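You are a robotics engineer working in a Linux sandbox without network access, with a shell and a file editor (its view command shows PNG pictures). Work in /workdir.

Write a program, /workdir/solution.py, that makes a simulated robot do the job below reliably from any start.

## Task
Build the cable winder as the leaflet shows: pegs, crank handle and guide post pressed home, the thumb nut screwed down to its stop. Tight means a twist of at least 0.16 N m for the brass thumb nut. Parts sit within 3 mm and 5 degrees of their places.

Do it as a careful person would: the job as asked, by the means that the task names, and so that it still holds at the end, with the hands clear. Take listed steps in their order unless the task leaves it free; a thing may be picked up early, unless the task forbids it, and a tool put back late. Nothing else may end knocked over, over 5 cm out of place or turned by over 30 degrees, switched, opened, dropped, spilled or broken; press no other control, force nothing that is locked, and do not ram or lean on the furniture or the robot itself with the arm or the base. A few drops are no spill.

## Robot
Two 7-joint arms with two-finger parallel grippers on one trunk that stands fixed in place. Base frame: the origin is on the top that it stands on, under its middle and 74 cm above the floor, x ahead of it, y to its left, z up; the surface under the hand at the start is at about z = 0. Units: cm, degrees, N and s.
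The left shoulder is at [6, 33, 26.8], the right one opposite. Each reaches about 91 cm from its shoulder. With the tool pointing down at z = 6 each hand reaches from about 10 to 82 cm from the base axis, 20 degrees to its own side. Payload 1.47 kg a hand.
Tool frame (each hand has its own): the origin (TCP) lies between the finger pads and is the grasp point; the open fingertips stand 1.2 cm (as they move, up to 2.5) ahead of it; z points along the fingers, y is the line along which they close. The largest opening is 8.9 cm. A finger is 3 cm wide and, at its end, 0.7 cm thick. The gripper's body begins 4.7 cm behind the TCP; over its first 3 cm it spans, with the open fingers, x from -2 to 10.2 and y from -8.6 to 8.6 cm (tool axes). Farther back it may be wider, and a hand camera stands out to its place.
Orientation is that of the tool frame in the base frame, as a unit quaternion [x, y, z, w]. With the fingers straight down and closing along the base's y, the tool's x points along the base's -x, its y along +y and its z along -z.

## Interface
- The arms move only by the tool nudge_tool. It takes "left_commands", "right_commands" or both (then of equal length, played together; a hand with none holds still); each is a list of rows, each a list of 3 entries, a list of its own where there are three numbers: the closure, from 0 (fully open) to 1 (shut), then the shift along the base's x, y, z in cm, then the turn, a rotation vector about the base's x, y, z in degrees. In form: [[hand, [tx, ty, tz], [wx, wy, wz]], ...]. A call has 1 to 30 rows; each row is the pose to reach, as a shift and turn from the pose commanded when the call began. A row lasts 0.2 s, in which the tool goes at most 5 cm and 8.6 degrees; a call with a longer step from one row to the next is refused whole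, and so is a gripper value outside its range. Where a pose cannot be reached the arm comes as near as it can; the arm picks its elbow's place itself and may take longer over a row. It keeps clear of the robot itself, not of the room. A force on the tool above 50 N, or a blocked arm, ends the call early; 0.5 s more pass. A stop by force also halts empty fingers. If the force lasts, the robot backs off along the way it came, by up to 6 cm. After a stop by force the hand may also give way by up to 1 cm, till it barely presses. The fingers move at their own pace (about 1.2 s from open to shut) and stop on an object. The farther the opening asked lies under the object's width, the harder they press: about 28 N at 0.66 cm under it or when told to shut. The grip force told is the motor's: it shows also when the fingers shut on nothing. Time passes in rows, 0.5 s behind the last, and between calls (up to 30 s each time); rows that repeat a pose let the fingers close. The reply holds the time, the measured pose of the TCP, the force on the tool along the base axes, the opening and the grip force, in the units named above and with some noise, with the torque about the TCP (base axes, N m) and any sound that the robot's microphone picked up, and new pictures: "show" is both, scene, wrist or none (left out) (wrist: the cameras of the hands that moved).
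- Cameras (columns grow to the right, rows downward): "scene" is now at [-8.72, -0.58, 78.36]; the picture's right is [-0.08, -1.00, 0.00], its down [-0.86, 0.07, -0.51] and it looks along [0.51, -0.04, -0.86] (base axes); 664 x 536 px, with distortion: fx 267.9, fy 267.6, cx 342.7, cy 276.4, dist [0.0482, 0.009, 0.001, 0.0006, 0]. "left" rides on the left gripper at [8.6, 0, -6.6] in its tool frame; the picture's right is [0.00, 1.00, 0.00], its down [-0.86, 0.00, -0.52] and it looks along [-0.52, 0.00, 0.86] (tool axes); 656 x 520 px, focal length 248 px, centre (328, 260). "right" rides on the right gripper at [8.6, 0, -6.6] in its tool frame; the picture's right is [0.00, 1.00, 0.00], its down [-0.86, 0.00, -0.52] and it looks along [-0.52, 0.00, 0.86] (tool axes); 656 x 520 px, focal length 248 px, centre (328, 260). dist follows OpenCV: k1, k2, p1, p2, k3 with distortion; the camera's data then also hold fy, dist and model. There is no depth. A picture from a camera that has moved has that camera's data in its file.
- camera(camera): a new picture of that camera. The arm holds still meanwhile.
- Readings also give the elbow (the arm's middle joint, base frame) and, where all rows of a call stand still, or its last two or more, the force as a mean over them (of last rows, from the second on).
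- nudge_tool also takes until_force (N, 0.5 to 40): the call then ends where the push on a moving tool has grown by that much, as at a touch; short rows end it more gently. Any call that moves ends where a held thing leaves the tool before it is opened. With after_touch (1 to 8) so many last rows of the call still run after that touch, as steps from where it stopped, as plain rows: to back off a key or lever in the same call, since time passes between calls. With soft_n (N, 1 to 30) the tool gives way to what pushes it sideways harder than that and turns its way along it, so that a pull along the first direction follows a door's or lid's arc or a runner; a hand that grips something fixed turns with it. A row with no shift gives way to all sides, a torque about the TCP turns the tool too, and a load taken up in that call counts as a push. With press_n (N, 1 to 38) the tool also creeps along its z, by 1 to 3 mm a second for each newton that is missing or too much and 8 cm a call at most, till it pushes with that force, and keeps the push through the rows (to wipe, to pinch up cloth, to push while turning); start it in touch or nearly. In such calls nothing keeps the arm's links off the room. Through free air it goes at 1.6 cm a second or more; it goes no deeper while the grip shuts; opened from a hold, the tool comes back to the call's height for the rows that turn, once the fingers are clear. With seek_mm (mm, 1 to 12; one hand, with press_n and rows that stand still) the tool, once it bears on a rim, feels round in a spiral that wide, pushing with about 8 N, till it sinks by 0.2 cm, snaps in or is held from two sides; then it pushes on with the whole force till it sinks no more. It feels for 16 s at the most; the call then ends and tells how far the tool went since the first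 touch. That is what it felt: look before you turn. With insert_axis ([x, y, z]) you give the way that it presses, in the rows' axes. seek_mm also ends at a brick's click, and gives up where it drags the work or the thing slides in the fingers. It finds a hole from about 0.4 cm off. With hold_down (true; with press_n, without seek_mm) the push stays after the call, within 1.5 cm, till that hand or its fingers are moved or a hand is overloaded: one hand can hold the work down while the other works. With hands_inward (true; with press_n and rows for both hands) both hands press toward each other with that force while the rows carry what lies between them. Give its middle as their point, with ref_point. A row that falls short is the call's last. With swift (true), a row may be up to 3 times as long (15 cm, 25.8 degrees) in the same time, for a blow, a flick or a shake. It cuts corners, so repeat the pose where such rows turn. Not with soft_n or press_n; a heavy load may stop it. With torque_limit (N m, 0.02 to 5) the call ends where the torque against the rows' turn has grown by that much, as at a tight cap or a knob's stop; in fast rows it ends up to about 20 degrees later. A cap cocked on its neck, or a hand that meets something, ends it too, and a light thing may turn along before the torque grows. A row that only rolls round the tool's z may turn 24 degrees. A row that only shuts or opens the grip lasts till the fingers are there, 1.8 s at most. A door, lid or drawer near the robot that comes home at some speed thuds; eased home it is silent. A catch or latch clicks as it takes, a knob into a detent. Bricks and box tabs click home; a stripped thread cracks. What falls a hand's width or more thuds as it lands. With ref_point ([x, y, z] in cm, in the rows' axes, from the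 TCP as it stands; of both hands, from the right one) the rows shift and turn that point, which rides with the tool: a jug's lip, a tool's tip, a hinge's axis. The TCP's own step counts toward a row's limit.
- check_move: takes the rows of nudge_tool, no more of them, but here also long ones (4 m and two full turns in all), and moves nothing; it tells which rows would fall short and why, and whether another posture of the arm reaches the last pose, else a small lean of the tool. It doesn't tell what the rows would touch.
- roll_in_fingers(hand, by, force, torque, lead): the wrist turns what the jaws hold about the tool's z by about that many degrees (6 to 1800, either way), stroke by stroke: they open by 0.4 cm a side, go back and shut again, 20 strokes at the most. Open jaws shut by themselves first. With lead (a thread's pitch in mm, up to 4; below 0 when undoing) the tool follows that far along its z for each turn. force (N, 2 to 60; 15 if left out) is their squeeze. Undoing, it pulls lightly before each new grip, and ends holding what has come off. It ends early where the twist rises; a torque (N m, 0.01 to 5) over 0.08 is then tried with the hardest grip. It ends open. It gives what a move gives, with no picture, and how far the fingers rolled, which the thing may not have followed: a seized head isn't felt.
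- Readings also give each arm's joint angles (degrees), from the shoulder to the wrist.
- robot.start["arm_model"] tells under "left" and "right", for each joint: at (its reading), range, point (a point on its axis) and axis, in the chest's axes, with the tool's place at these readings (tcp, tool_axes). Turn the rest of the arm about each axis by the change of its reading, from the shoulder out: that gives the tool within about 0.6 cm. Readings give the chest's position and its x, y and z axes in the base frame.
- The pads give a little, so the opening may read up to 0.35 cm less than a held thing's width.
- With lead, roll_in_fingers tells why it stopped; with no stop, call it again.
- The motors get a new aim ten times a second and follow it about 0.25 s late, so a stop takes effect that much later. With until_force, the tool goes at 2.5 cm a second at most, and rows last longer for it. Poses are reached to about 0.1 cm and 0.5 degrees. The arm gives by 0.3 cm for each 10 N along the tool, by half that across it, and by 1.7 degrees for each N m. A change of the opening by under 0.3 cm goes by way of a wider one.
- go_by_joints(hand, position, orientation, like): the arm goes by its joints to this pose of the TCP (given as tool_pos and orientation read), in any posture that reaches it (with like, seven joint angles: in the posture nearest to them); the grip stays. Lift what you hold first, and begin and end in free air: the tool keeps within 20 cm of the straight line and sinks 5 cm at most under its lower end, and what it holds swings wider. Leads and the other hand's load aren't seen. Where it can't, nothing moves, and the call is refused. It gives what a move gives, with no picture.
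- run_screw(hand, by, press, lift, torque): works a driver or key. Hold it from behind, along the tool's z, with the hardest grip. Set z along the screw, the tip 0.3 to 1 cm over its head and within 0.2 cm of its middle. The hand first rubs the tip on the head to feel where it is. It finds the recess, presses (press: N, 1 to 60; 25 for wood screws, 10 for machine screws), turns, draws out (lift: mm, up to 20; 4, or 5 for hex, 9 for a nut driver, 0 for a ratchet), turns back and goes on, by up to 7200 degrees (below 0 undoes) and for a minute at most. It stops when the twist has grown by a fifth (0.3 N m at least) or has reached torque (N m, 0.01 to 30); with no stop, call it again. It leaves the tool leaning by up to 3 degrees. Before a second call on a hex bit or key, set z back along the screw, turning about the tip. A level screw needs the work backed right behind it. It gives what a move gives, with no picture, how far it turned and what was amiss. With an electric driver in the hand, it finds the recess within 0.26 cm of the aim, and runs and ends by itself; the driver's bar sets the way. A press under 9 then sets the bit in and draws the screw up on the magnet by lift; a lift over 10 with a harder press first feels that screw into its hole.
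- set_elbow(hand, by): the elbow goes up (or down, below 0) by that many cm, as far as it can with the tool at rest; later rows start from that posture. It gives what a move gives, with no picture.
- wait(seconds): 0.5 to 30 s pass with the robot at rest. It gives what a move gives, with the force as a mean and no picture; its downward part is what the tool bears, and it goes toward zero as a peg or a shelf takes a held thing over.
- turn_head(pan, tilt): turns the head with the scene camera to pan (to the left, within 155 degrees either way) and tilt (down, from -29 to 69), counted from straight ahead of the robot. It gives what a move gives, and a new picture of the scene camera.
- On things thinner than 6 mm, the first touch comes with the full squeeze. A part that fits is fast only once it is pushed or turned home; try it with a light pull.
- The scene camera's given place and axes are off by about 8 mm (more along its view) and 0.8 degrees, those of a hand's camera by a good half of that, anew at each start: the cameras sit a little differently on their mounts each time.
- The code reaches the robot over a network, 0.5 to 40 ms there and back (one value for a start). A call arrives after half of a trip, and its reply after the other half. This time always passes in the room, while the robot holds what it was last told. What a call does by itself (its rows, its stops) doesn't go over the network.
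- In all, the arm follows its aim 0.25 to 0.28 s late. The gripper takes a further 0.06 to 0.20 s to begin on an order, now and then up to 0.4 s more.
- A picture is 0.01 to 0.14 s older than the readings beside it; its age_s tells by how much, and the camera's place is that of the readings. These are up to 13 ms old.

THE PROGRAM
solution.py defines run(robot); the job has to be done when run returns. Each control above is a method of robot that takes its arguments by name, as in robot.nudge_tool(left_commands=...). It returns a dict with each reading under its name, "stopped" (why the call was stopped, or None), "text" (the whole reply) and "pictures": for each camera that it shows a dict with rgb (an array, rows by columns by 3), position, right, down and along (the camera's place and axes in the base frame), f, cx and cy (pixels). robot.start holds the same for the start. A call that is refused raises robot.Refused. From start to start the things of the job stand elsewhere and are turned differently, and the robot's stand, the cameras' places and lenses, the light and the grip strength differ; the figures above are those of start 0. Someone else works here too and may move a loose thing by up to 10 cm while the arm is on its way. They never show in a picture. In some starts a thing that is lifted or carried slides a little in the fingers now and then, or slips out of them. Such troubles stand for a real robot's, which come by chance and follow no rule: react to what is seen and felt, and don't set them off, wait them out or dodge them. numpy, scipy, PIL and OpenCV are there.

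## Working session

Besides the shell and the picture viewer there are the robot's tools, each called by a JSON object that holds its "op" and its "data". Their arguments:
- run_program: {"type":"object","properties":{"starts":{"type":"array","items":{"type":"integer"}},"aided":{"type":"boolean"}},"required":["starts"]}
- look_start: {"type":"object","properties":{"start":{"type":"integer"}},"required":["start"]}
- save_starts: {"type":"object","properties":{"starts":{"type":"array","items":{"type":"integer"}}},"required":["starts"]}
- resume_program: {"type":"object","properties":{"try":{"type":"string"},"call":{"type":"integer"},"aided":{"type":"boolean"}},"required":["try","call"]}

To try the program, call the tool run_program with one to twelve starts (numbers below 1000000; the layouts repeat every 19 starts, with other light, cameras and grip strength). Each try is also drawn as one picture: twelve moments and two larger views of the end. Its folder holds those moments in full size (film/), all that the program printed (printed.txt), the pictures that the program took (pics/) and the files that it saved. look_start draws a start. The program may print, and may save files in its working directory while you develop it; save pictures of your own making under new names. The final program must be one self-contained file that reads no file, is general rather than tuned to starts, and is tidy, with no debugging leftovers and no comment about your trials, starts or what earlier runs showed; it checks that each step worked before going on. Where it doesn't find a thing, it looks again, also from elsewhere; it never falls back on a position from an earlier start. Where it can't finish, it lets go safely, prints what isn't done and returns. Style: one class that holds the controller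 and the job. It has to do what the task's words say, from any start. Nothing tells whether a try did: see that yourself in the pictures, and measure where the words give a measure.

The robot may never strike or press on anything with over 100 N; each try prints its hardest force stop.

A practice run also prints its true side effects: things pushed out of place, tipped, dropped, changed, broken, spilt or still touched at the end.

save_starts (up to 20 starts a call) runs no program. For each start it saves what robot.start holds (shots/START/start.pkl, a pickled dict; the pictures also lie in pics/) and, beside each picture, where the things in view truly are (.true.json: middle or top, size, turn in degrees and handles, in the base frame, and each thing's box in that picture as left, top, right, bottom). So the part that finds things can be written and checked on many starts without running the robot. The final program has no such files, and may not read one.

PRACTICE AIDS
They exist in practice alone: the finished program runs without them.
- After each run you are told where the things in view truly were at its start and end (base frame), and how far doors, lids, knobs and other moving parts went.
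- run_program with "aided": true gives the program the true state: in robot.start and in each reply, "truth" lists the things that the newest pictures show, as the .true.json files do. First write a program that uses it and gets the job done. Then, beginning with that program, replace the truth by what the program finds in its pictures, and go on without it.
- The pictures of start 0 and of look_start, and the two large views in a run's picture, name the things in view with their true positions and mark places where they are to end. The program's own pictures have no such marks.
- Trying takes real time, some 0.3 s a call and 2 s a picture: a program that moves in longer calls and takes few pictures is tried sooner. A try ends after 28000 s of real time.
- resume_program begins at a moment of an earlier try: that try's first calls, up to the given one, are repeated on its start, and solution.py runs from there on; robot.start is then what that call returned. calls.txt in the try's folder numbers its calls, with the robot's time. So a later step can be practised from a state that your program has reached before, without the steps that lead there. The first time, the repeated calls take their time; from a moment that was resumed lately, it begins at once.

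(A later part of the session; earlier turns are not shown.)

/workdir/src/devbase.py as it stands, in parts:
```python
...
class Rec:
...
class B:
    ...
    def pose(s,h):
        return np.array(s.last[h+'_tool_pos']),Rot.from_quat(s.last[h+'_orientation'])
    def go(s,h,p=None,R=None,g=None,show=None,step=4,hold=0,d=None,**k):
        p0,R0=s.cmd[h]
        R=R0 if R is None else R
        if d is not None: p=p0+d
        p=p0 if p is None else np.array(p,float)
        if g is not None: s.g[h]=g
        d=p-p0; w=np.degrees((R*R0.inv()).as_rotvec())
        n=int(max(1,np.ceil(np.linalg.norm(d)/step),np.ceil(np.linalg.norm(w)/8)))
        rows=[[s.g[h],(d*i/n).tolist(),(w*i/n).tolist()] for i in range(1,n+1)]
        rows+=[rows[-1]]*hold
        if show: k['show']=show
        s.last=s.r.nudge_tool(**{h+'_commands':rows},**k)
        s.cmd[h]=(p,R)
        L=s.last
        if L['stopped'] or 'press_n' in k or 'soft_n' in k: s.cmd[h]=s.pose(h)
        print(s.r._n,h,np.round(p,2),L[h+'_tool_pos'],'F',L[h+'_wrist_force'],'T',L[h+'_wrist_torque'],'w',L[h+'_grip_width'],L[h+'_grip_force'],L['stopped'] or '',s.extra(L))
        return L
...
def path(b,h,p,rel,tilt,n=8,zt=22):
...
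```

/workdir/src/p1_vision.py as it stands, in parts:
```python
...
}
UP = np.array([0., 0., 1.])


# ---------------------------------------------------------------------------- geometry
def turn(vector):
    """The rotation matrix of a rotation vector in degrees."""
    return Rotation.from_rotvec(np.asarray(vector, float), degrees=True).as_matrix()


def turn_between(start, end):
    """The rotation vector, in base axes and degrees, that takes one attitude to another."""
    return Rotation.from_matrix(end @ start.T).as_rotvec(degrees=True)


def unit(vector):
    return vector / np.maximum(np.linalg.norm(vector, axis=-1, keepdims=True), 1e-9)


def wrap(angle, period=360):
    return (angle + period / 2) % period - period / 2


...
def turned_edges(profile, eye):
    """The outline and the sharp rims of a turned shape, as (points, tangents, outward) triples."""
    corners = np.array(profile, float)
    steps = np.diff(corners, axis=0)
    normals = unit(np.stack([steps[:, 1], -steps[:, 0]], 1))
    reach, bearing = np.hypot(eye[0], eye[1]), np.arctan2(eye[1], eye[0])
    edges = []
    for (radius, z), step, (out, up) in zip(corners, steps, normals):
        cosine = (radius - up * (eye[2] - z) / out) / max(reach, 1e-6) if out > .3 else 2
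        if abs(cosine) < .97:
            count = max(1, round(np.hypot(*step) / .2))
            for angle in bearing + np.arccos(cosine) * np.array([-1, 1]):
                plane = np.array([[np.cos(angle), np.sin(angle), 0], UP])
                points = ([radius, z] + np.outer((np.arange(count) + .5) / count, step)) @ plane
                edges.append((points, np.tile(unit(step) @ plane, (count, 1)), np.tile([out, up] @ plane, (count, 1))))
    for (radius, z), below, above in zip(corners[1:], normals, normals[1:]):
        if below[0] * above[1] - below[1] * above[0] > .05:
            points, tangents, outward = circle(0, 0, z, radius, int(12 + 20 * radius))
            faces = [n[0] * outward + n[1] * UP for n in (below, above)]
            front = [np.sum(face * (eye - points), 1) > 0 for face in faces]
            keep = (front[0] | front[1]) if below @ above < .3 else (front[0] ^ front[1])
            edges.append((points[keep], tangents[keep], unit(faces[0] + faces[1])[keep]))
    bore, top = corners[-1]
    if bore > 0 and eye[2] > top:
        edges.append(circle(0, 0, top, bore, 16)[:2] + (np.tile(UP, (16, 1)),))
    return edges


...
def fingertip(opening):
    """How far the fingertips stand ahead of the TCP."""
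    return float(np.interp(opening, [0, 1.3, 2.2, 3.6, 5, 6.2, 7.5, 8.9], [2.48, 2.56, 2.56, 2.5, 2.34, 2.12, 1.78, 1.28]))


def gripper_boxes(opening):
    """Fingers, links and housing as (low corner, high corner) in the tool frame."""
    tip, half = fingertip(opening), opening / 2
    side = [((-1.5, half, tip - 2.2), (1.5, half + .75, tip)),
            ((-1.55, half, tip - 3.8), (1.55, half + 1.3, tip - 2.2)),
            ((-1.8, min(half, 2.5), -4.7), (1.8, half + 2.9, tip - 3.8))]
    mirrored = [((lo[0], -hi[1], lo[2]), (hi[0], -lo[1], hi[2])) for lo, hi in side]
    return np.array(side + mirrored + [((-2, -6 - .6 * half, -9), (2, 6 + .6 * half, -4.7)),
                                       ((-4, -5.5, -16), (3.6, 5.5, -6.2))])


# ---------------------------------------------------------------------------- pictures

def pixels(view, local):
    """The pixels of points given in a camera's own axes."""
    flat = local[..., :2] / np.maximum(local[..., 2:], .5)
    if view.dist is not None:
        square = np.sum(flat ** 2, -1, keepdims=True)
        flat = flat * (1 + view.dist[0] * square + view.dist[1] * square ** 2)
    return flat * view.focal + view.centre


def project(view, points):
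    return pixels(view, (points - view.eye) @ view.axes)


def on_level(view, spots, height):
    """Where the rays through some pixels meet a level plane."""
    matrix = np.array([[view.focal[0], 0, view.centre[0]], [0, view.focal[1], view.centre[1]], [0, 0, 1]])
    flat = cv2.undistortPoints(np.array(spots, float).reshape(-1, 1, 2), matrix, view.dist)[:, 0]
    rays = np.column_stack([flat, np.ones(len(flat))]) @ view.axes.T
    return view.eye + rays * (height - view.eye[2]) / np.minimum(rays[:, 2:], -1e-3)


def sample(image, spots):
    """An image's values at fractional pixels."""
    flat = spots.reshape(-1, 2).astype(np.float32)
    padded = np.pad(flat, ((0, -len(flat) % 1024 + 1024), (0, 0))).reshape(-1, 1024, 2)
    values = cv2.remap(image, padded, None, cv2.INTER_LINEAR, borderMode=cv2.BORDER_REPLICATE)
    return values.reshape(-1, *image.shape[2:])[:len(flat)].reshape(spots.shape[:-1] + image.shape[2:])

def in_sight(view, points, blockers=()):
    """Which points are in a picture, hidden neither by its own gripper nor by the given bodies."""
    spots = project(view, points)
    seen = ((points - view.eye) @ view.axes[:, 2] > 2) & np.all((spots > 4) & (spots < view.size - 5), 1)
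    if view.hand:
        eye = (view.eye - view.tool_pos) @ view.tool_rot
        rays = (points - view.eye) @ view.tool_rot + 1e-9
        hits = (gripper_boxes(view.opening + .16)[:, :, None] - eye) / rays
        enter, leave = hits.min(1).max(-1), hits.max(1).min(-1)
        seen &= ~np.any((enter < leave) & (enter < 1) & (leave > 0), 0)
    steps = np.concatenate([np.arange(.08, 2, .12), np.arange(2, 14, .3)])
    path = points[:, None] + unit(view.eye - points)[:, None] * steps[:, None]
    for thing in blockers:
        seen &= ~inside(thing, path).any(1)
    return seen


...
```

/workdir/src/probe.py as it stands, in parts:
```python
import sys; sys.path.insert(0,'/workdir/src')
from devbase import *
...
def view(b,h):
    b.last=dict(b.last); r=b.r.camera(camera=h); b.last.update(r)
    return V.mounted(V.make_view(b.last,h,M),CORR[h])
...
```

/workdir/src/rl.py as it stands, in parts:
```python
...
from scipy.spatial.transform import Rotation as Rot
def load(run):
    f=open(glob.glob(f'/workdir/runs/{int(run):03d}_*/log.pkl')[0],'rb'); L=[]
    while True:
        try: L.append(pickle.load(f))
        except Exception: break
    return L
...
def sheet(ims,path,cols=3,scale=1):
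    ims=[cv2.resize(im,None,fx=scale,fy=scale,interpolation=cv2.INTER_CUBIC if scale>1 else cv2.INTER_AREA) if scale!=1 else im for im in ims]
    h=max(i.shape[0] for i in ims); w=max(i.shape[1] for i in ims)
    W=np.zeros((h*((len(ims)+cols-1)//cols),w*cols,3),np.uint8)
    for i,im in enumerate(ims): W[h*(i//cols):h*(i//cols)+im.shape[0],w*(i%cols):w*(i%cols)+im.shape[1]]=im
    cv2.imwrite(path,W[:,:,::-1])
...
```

View /workdir/v/a.png

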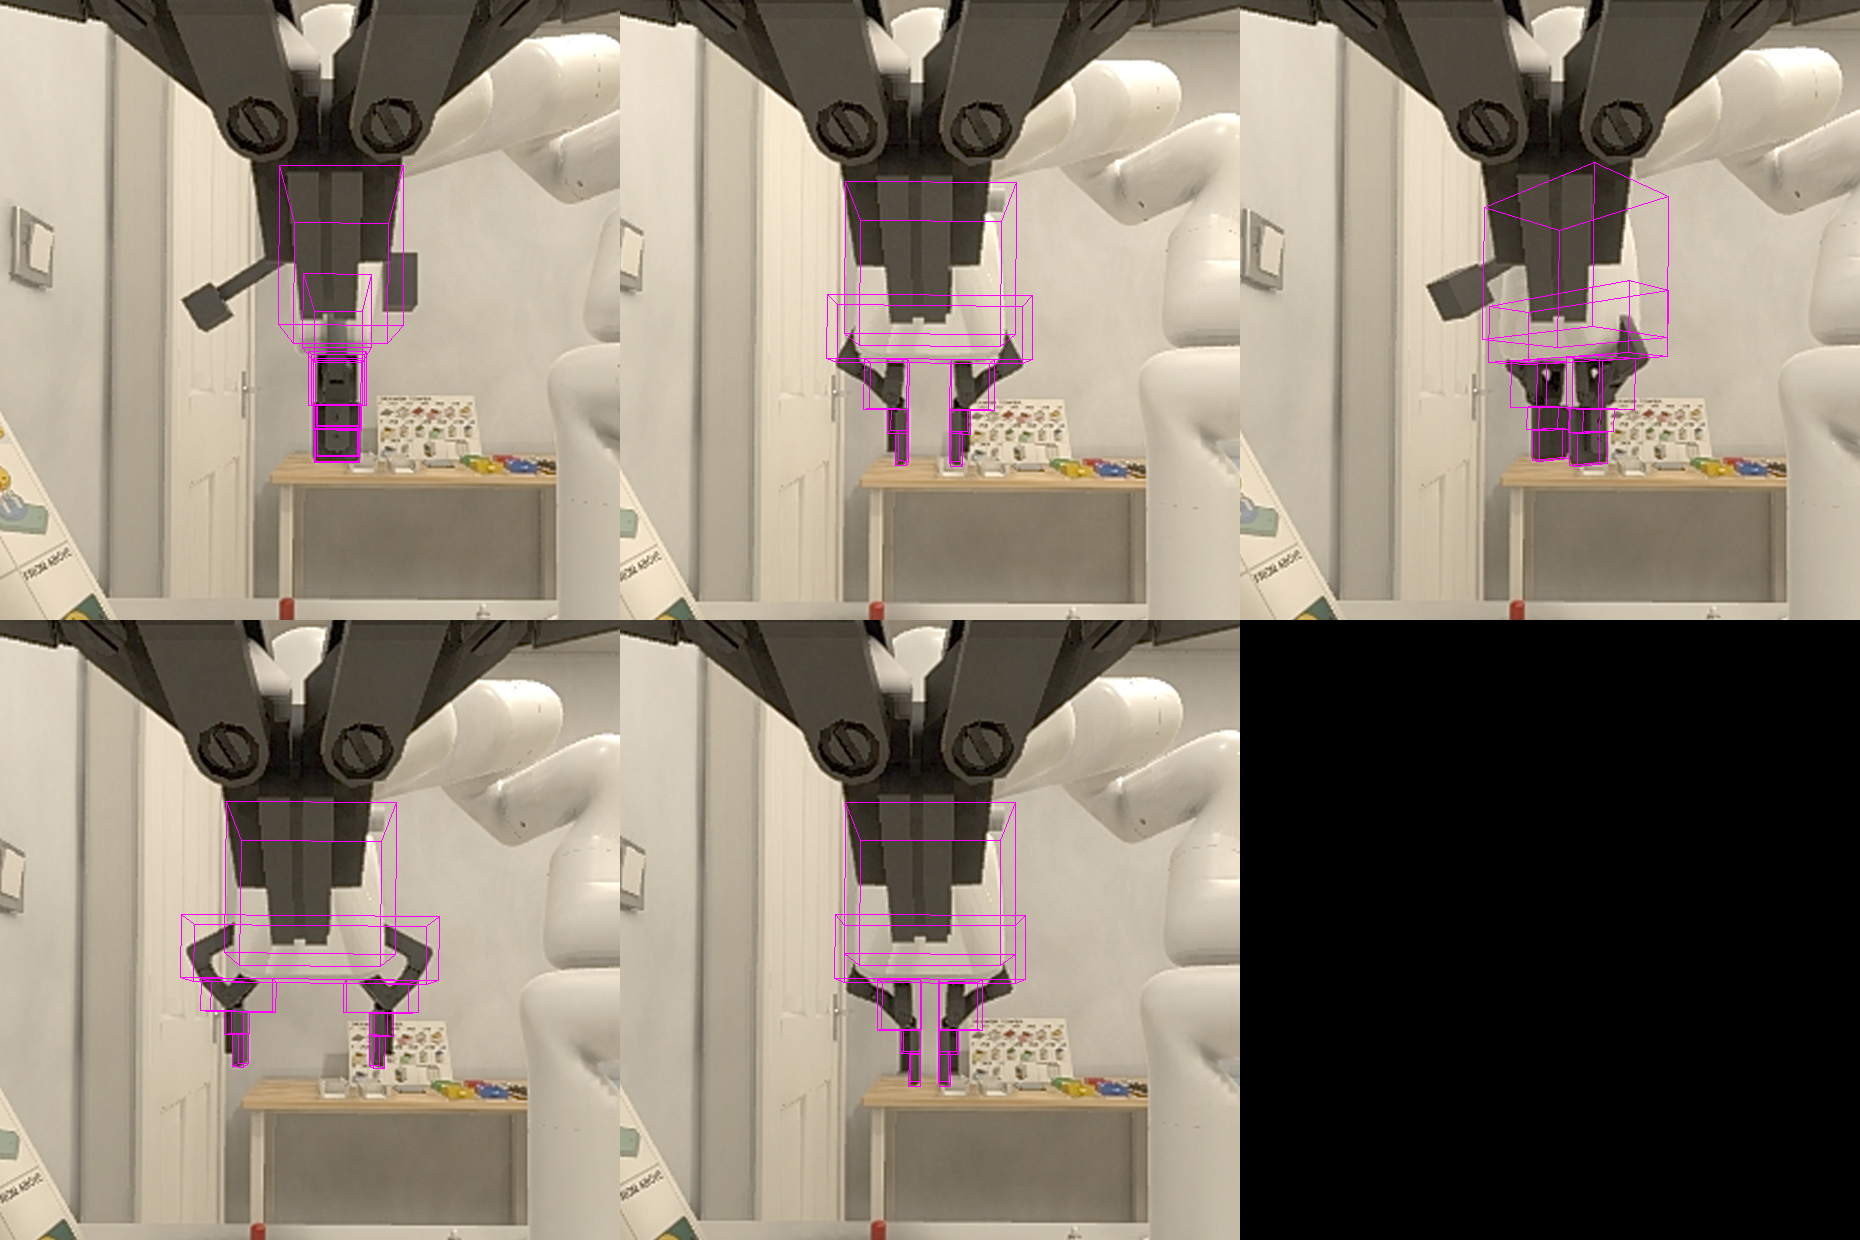

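```bash
cd /workdir; python3 - <<'E'
import re
s=open('src/p1_vision.py').read()
a=s.index('def gripper_boxes'); b=s.index('# ---------------------------------------------------------------------------- pictures')
s=s[:a]+'''def gripper_boxes(opening):
    """Fingers, links, housing, wrist and camera as (low corner, high corner) in the tool frame."""
    tip, half = fingertip(opening), opening / 2
    side = [((-1.5, half, tip - 2.2), (1.5, half + .75, tip)),
            ((-1.55, half, tip - 3.8), (1.55, half + 1.3, tip - 2.2)),
            ((-1.7, min(half, 2.5), -4.7), (1.7, half + 2.9, tip - 3.8)),
            ((-1.7, half + 1, -9), (1.7, 5.8 + .6 * half, -3))]
    mirrored = [((lo[0], -hi[1], lo[2]), (hi[0], -lo[1], hi[2])) for lo, hi in side]
    return np.array(side + mirrored + [((-2, -5, -9), (2, 5, -4.7)), ((-3.8, -5.5, -28), (3.6, 5.5, -6.2)),
                                       ((-5.7, -2.5, -28), (4.5, 2.5, -7)), ((3.6, -2.2, -11), (10.3, 2.2, -6))])


def attitude(heading, tilt=0):
    """The tool pointing down with its camera toward a heading; a tilt above 0 raises the camera."""
    return turn([0, 0, heading]) @ turn([0, -tilt, 0]) @ np.diag([1., -1., -1.])


def heading_of(rot):
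    return bearing(rot[:, 1]) + 90


def polar(hand, pose):
    """A pose as radius and bearing from the shoulder, height, and the camera's swing away from that bearing."""
    offset = pose[0] - SHOULDER[hand]
    return np.array([np.hypot(*offset[:2]), bearing(offset), pose[0][2], wrap(heading_of(pose[1]) - bearing(offset))])


def arc(hand, start, end):
    """Poses that lead round the shoulder to an end pose, so that the wrist never winds through its stop."""
    first, last = polar(hand, start), polar(hand, end)
    leans = [turn([0, 0, -heading_of(rot)]) @ rot for _, rot in (start, end)]
    count = int(1 + np.max(np.abs(last - first) / [60, 30, 60, 60]))
    poses = []
    for share in np.arange(1, count) / count:
        radius, angle, height, swing = first + share * (last - first)
        x, y, _ = SHOULDER[hand] + turn([0, 0, angle])[:, 0] * radius
        rot = turn([0, 0, angle + swing]) @ turn(share * turn_between(*leans)) @ leans[0]
        poses.append((np.array([min(x, max(start[0][0], end[0][0], 36)), y, height]), rot))
    return poses + [end]


def subdivide(poses, length, angle):
    """The poses after the first, with others between them so that no step is longer than given."""
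    steps = []
    for (start, start_rot), (end, end_rot) in zip(poses, poses[1:]):
        twist = turn_between(start_rot, end_rot)
        count = int(1 + max(np.linalg.norm(end - start) / length, np.linalg.norm(twist) / angle))
        steps += [(start + share * (end - start), turn(share * twist) @ start_rot)
                  for share in np.arange(1, count + 1) / count]
    return steps


'''+s[b:]
s=s.replace('''def wrap(angle''','''def bearing(vector):
    return np.degrees(np.arctan2(vector[1], vector[0]))


def wrap(angle''')
s=s.replace("reach, bearing = np.hypot","reach, toward = np.hypot").replace("for angle in bearing + np.arccos","for angle in toward + np.arccos")
s=s.replace('UP = np.array([0., 0., 1.])\n','UP = np.array([0., 0., 1.])\nSHOULDER = {"left": np.array([6, 33, 26.8]), "right": np.array([6, -33, 26.8])}\n')
s=s.replace("hits = (gripper_boxes(view.opening + .16)[:, :, None] - eye) / rays","hits = (gripper_boxes(view.opening + .16)[:-1, :, None] - eye) / rays")
open('src/p1_vision.py','w').write(s)
E
cat > solution.py <<'E'
import sys; sys.path.insert(0,'/workdir/src')
from devbase import Rec
from p1_vision import *
class W:
    def __init__(self, robot):
        self.robot=Rec(robot); self.reply=robot.start; self.closure={'left':.93,'right':.93}
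    def pose(self, hand):
        return np.array(self.reply[hand+'_tool_pos']), Rotation.from_quat(self.reply[hand+'_orientation']).as_matrix()
    def rows(self, hand, poses):
        start, start_rot = self.pose(hand)
        rows, twist = [], np.zeros(3)
        for pos, rot in poses:
            short = turn_between(start_rot, rot)
            twist = short + 360 * unit(short) * round((twist - short) @ unit(short) / 360)
            rows.append([self.closure[hand], (pos - start).tolist(), twist.tolist()])
        return {hand + "_commands": rows}
    def move(self, hand, poses, pace=4.2, **o):
        steps=subdivide([self.pose(hand)]+poses,pace,6.5)
        for i in range(0,len(steps),20):
            self.reply=self.robot.nudge_tool(**self.rows(hand,steps[i:i+20]),**o)
            if self.reply['stopped'] or 'reach' in self.reply['text']: print('!!',self.reply['stopped'],[l for l in self.reply['text'].split('\n') if 'reach' in l])
    def go(self,hand,pose):
        P=arc(hand,self.pose(hand),pose)
        t=self.robot.check_move(**self.rows(hand,P))['text']
        if 'every row' not in t: print(hand,pose[0],t[:150]); return False
        self.move(hand,P); return True
def st(hand,pos,swing,tilt):
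    pos=np.array(pos,float); return pos,attitude(bearing(pos-SHOULDER[hand])+swing,tilt)
def run(robot):
    w=W(robot)
    Y=[t for t in robot.start['truth'] if t['name']=='winder foot'][0]['centre'][1]
    w.robot.camera(camera='scene')
    w.go('left',st('left',[30,56,30],0,0))
    for hand,s in (('right',-1),('left',1)):
        for x,dy,swing,tilt in ((24,10,-130,10),(38,0,-50,15),(40,18,20,20),(28,26,110,10)):
            y=s*max(s*Y+dy,-10)
            if w.go(hand,st(hand,[x,y,23],s*swing,tilt)):
                w.move(hand,[w.pose(hand)],show='wrist')
        w.go(hand,st(hand,[30,s*56,30],0,0))
    w.robot.camera(camera='scene')
    print(w.reply['clock'])
E
```

```text
(no output)
```

{"op": "run_program", "data": {"starts": [17,5], "aided": true}}

```text
start 17: the program ran to its end; ended at 65 s after 36 calls; force stops 0; side effects: none; picture: runs/012_start17/film.png
truly, at the start (base frame, cm): winder foot middle [30.2, -0.7, 5.8], turned -162.0 degrees; orange bearing ring middle [31.5, 14.5, 0.6], turned 67.0 degrees; blue disc middle [12.5, 17.1, 1.6], turned 75.0 degrees; yellow disc middle [35.9, 23.9, 1.3], turned -85.0 degrees; winding peg middle [39.9, -12.0, 2.7], turned 16.0 degrees; winding peg middle [26.6, -30.0, 2.7], turned 139.0 degrees; winding peg middle [49.8, -23.8, 2.7], turned 106.0 degrees; winding peg middle [33.1, -9.9, 0.7], turned 1.0 degrees; brass thumb nut middle [44.4, -3.9, 0.7], turned -95.0 degrees; red crank handle middle [16.5, -18.1, 2.7], turned -90.0 degrees; black guide post middle [15.4, -21.8, 3.6], turned -178.0 degrees; light switch rocker middle [73.5, -42.0, 45.3], turned to 7.0 degrees (shut -7.0, open 7.0); cable winder leaflet middle [61.3, 6.1, 13.3], turned -95.0 degrees;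 peg block middle [31.5, -19.5, 0.9], turned -90.0 degrees; black fuse cap middle [41.5, 33.5, 1.3], turned 90.0 degrees; ceramic fuse middle [42.8, 40.5, 2.0], turned 90.0 degrees
truly, at the end (base frame, cm): winder foot middle [30.2, -0.7, 5.8], turned -162.0 degrees; orange bearing ring middle [31.5, 14.5, 0.6], turned 67.0 degrees; blue disc middle [12.5, 17.1, 1.6], turned 75.0 degrees; yellow disc middle [35.9, 23.9, 1.3], turned -85.0 degrees; winding peg middle [39.9, -12.0, 2.7], turned 16.0 degrees; winding peg middle [26.6, -30.0, 2.7], turned 139.0 degrees; winding peg middle [49.8, -23.8, 2.7], turned 106.0 degrees; winding peg middle [33.1, -9.9, 0.7], turned 1.0 degrees; brass thumb nut middle [44.4, -3.9, 0.7], turned -95.0 degrees; red crank handle middle [16.5, -18.1, 2.7], turned -90.0 degrees; black guide post middle [15.4, -21.8, 3.6], turned -178.0 degrees; silver battery charger middle [39.8, 56.0, 3.4], turned 90.0 degrees; green blanking plug middle [39.8, 47.0, 2.4], turned 90.0 degrees; purple cell middle [43.9, 46.5, 3.5], turned -90.0 degrees; plug block middle [42.8, 61.0, 1.8], turned -90.0 degrees; purple cell middle [47.7, 46.5, 3.5], turned 90.0 degrees
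truly, parts that move: light switch rocker turns from -7 (shut) to 7 (open) degrees: 7 at the start, 7 to 7 on the way, 7 at the end
64.7

start 5: the program ran to its end; ended at 63 s after 36 calls; force stops 0; side effects: none; picture: runs/012_start5/film.png
truly, at the start (base frame, cm): winder foot middle [20.9, -36.2, 5.8], turned 180.0 degrees; orange bearing ring middle [36.5, -41.6, 0.6], turned -46.0 degrees; blue disc middle [14.5, -17.8, 1.6], turned -147.0 degrees; yellow disc middle [33.0, -13.9, 1.3], turned -179.0 degrees; winding peg middle [35.0, -21.7, 2.7], turned 160.0 degrees; winding peg middle [39.1, -36.2, 2.7], turned -45.0 degrees; winding peg middle [9.7, -59.8, 2.7], turned -35.0 degrees; winding peg middle [35.7, -29.9, 2.7], turned 9.0 degrees; brass thumb nut middle [45.7, -45.7, 0.7], turned 129.0 degrees; red crank handle middle [48.2, -33.3, 2.7], turned 176.0 degrees; black guide post middle [18.4, -44.8, 3.6], turned -148.0 degrees; black fuse cap middle [41.5, -1.5, 1.3], turned 90.0 degrees; ceramic fuse middle [42.8, 5.5, 2.0], turned 90.0 degrees; purple cell middle [43.9, 11.5, 3.5], turned -90.0 degrees; green blanking plug middle [39.8, 12.0, 2.4], turned 90.0 degrees; purple cell middle [47.7, 11.5, 3.5], turned 90.0 degrees
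truly, at the end (base frame, cm): winder foot middle [20.9, -36.2, 5.8], turned 180.0 degrees; orange bearing ring middle [36.5, -41.6, 0.6], turned -46.0 degrees; blue disc middle [14.5, -17.8, 1.6], turned -147.0 degrees; yellow disc middle [33.0, -13.9, 1.3], turned -179.0 degrees; winding peg middle [35.0, -21.7, 2.7], turned 160.0 degrees; winding peg middle [39.1, -36.2, 2.7], turned -45.0 degrees; winding peg middle [9.7, -59.8, 2.7], turned -35.0 degrees; winding peg middle [35.7, -29.9, 2.7], turned 9.0 degrees; brass thumb nut middle [45.7, -45.7, 0.7], turned 129.0 degrees; red crank handle middle [48.2, -33.3, 2.7], turned 176.0 degrees; black guide post middle [18.4, -44.8, 3.6], turned -148.0 degrees; peg block middle [31.5, -54.5, 0.9], turned -90.0 degrees; small parts block middle [33.0, 64.5, 1.0], turned -90.0 degrees; cable winder leaflet middle [61.3, -39.3, 13.3], turned -93.0 degrees; battery case middle [29.5, 88.0, 1.1], turned -90.0 degrees; plug block middle [42.8, 26.0, 1.8], turned -90.0 degrees
63.4
```

```bash
cd /workdir; python3 - <<'E'
s=open('src/rl.py').read()
s=s.replace("def load(run):\n    f=open(glob.glob(f'/workdir/runs/{int(run):03d}_*/log.pkl')[0],'rb')","def load(run,start='*'):\n    f=open(glob.glob(f'/workdir/runs/{int(run):03d}_start{start}/log.pkl')[0],'rb')")
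open('src/rl.py','w').write(s)
import sys; sys.path.insert(0,'src')
import rl
ims=[]
for st in (17,5):
    L=rl.load(12,st)
    ims+=[p['rgb'] for l in L[1:] for k,p in l[2].get('pictures',{}).items() if k!='scene']
rl.sheet(ims,'v/a.png',4,.7)
E
```

```text
(no output)
```

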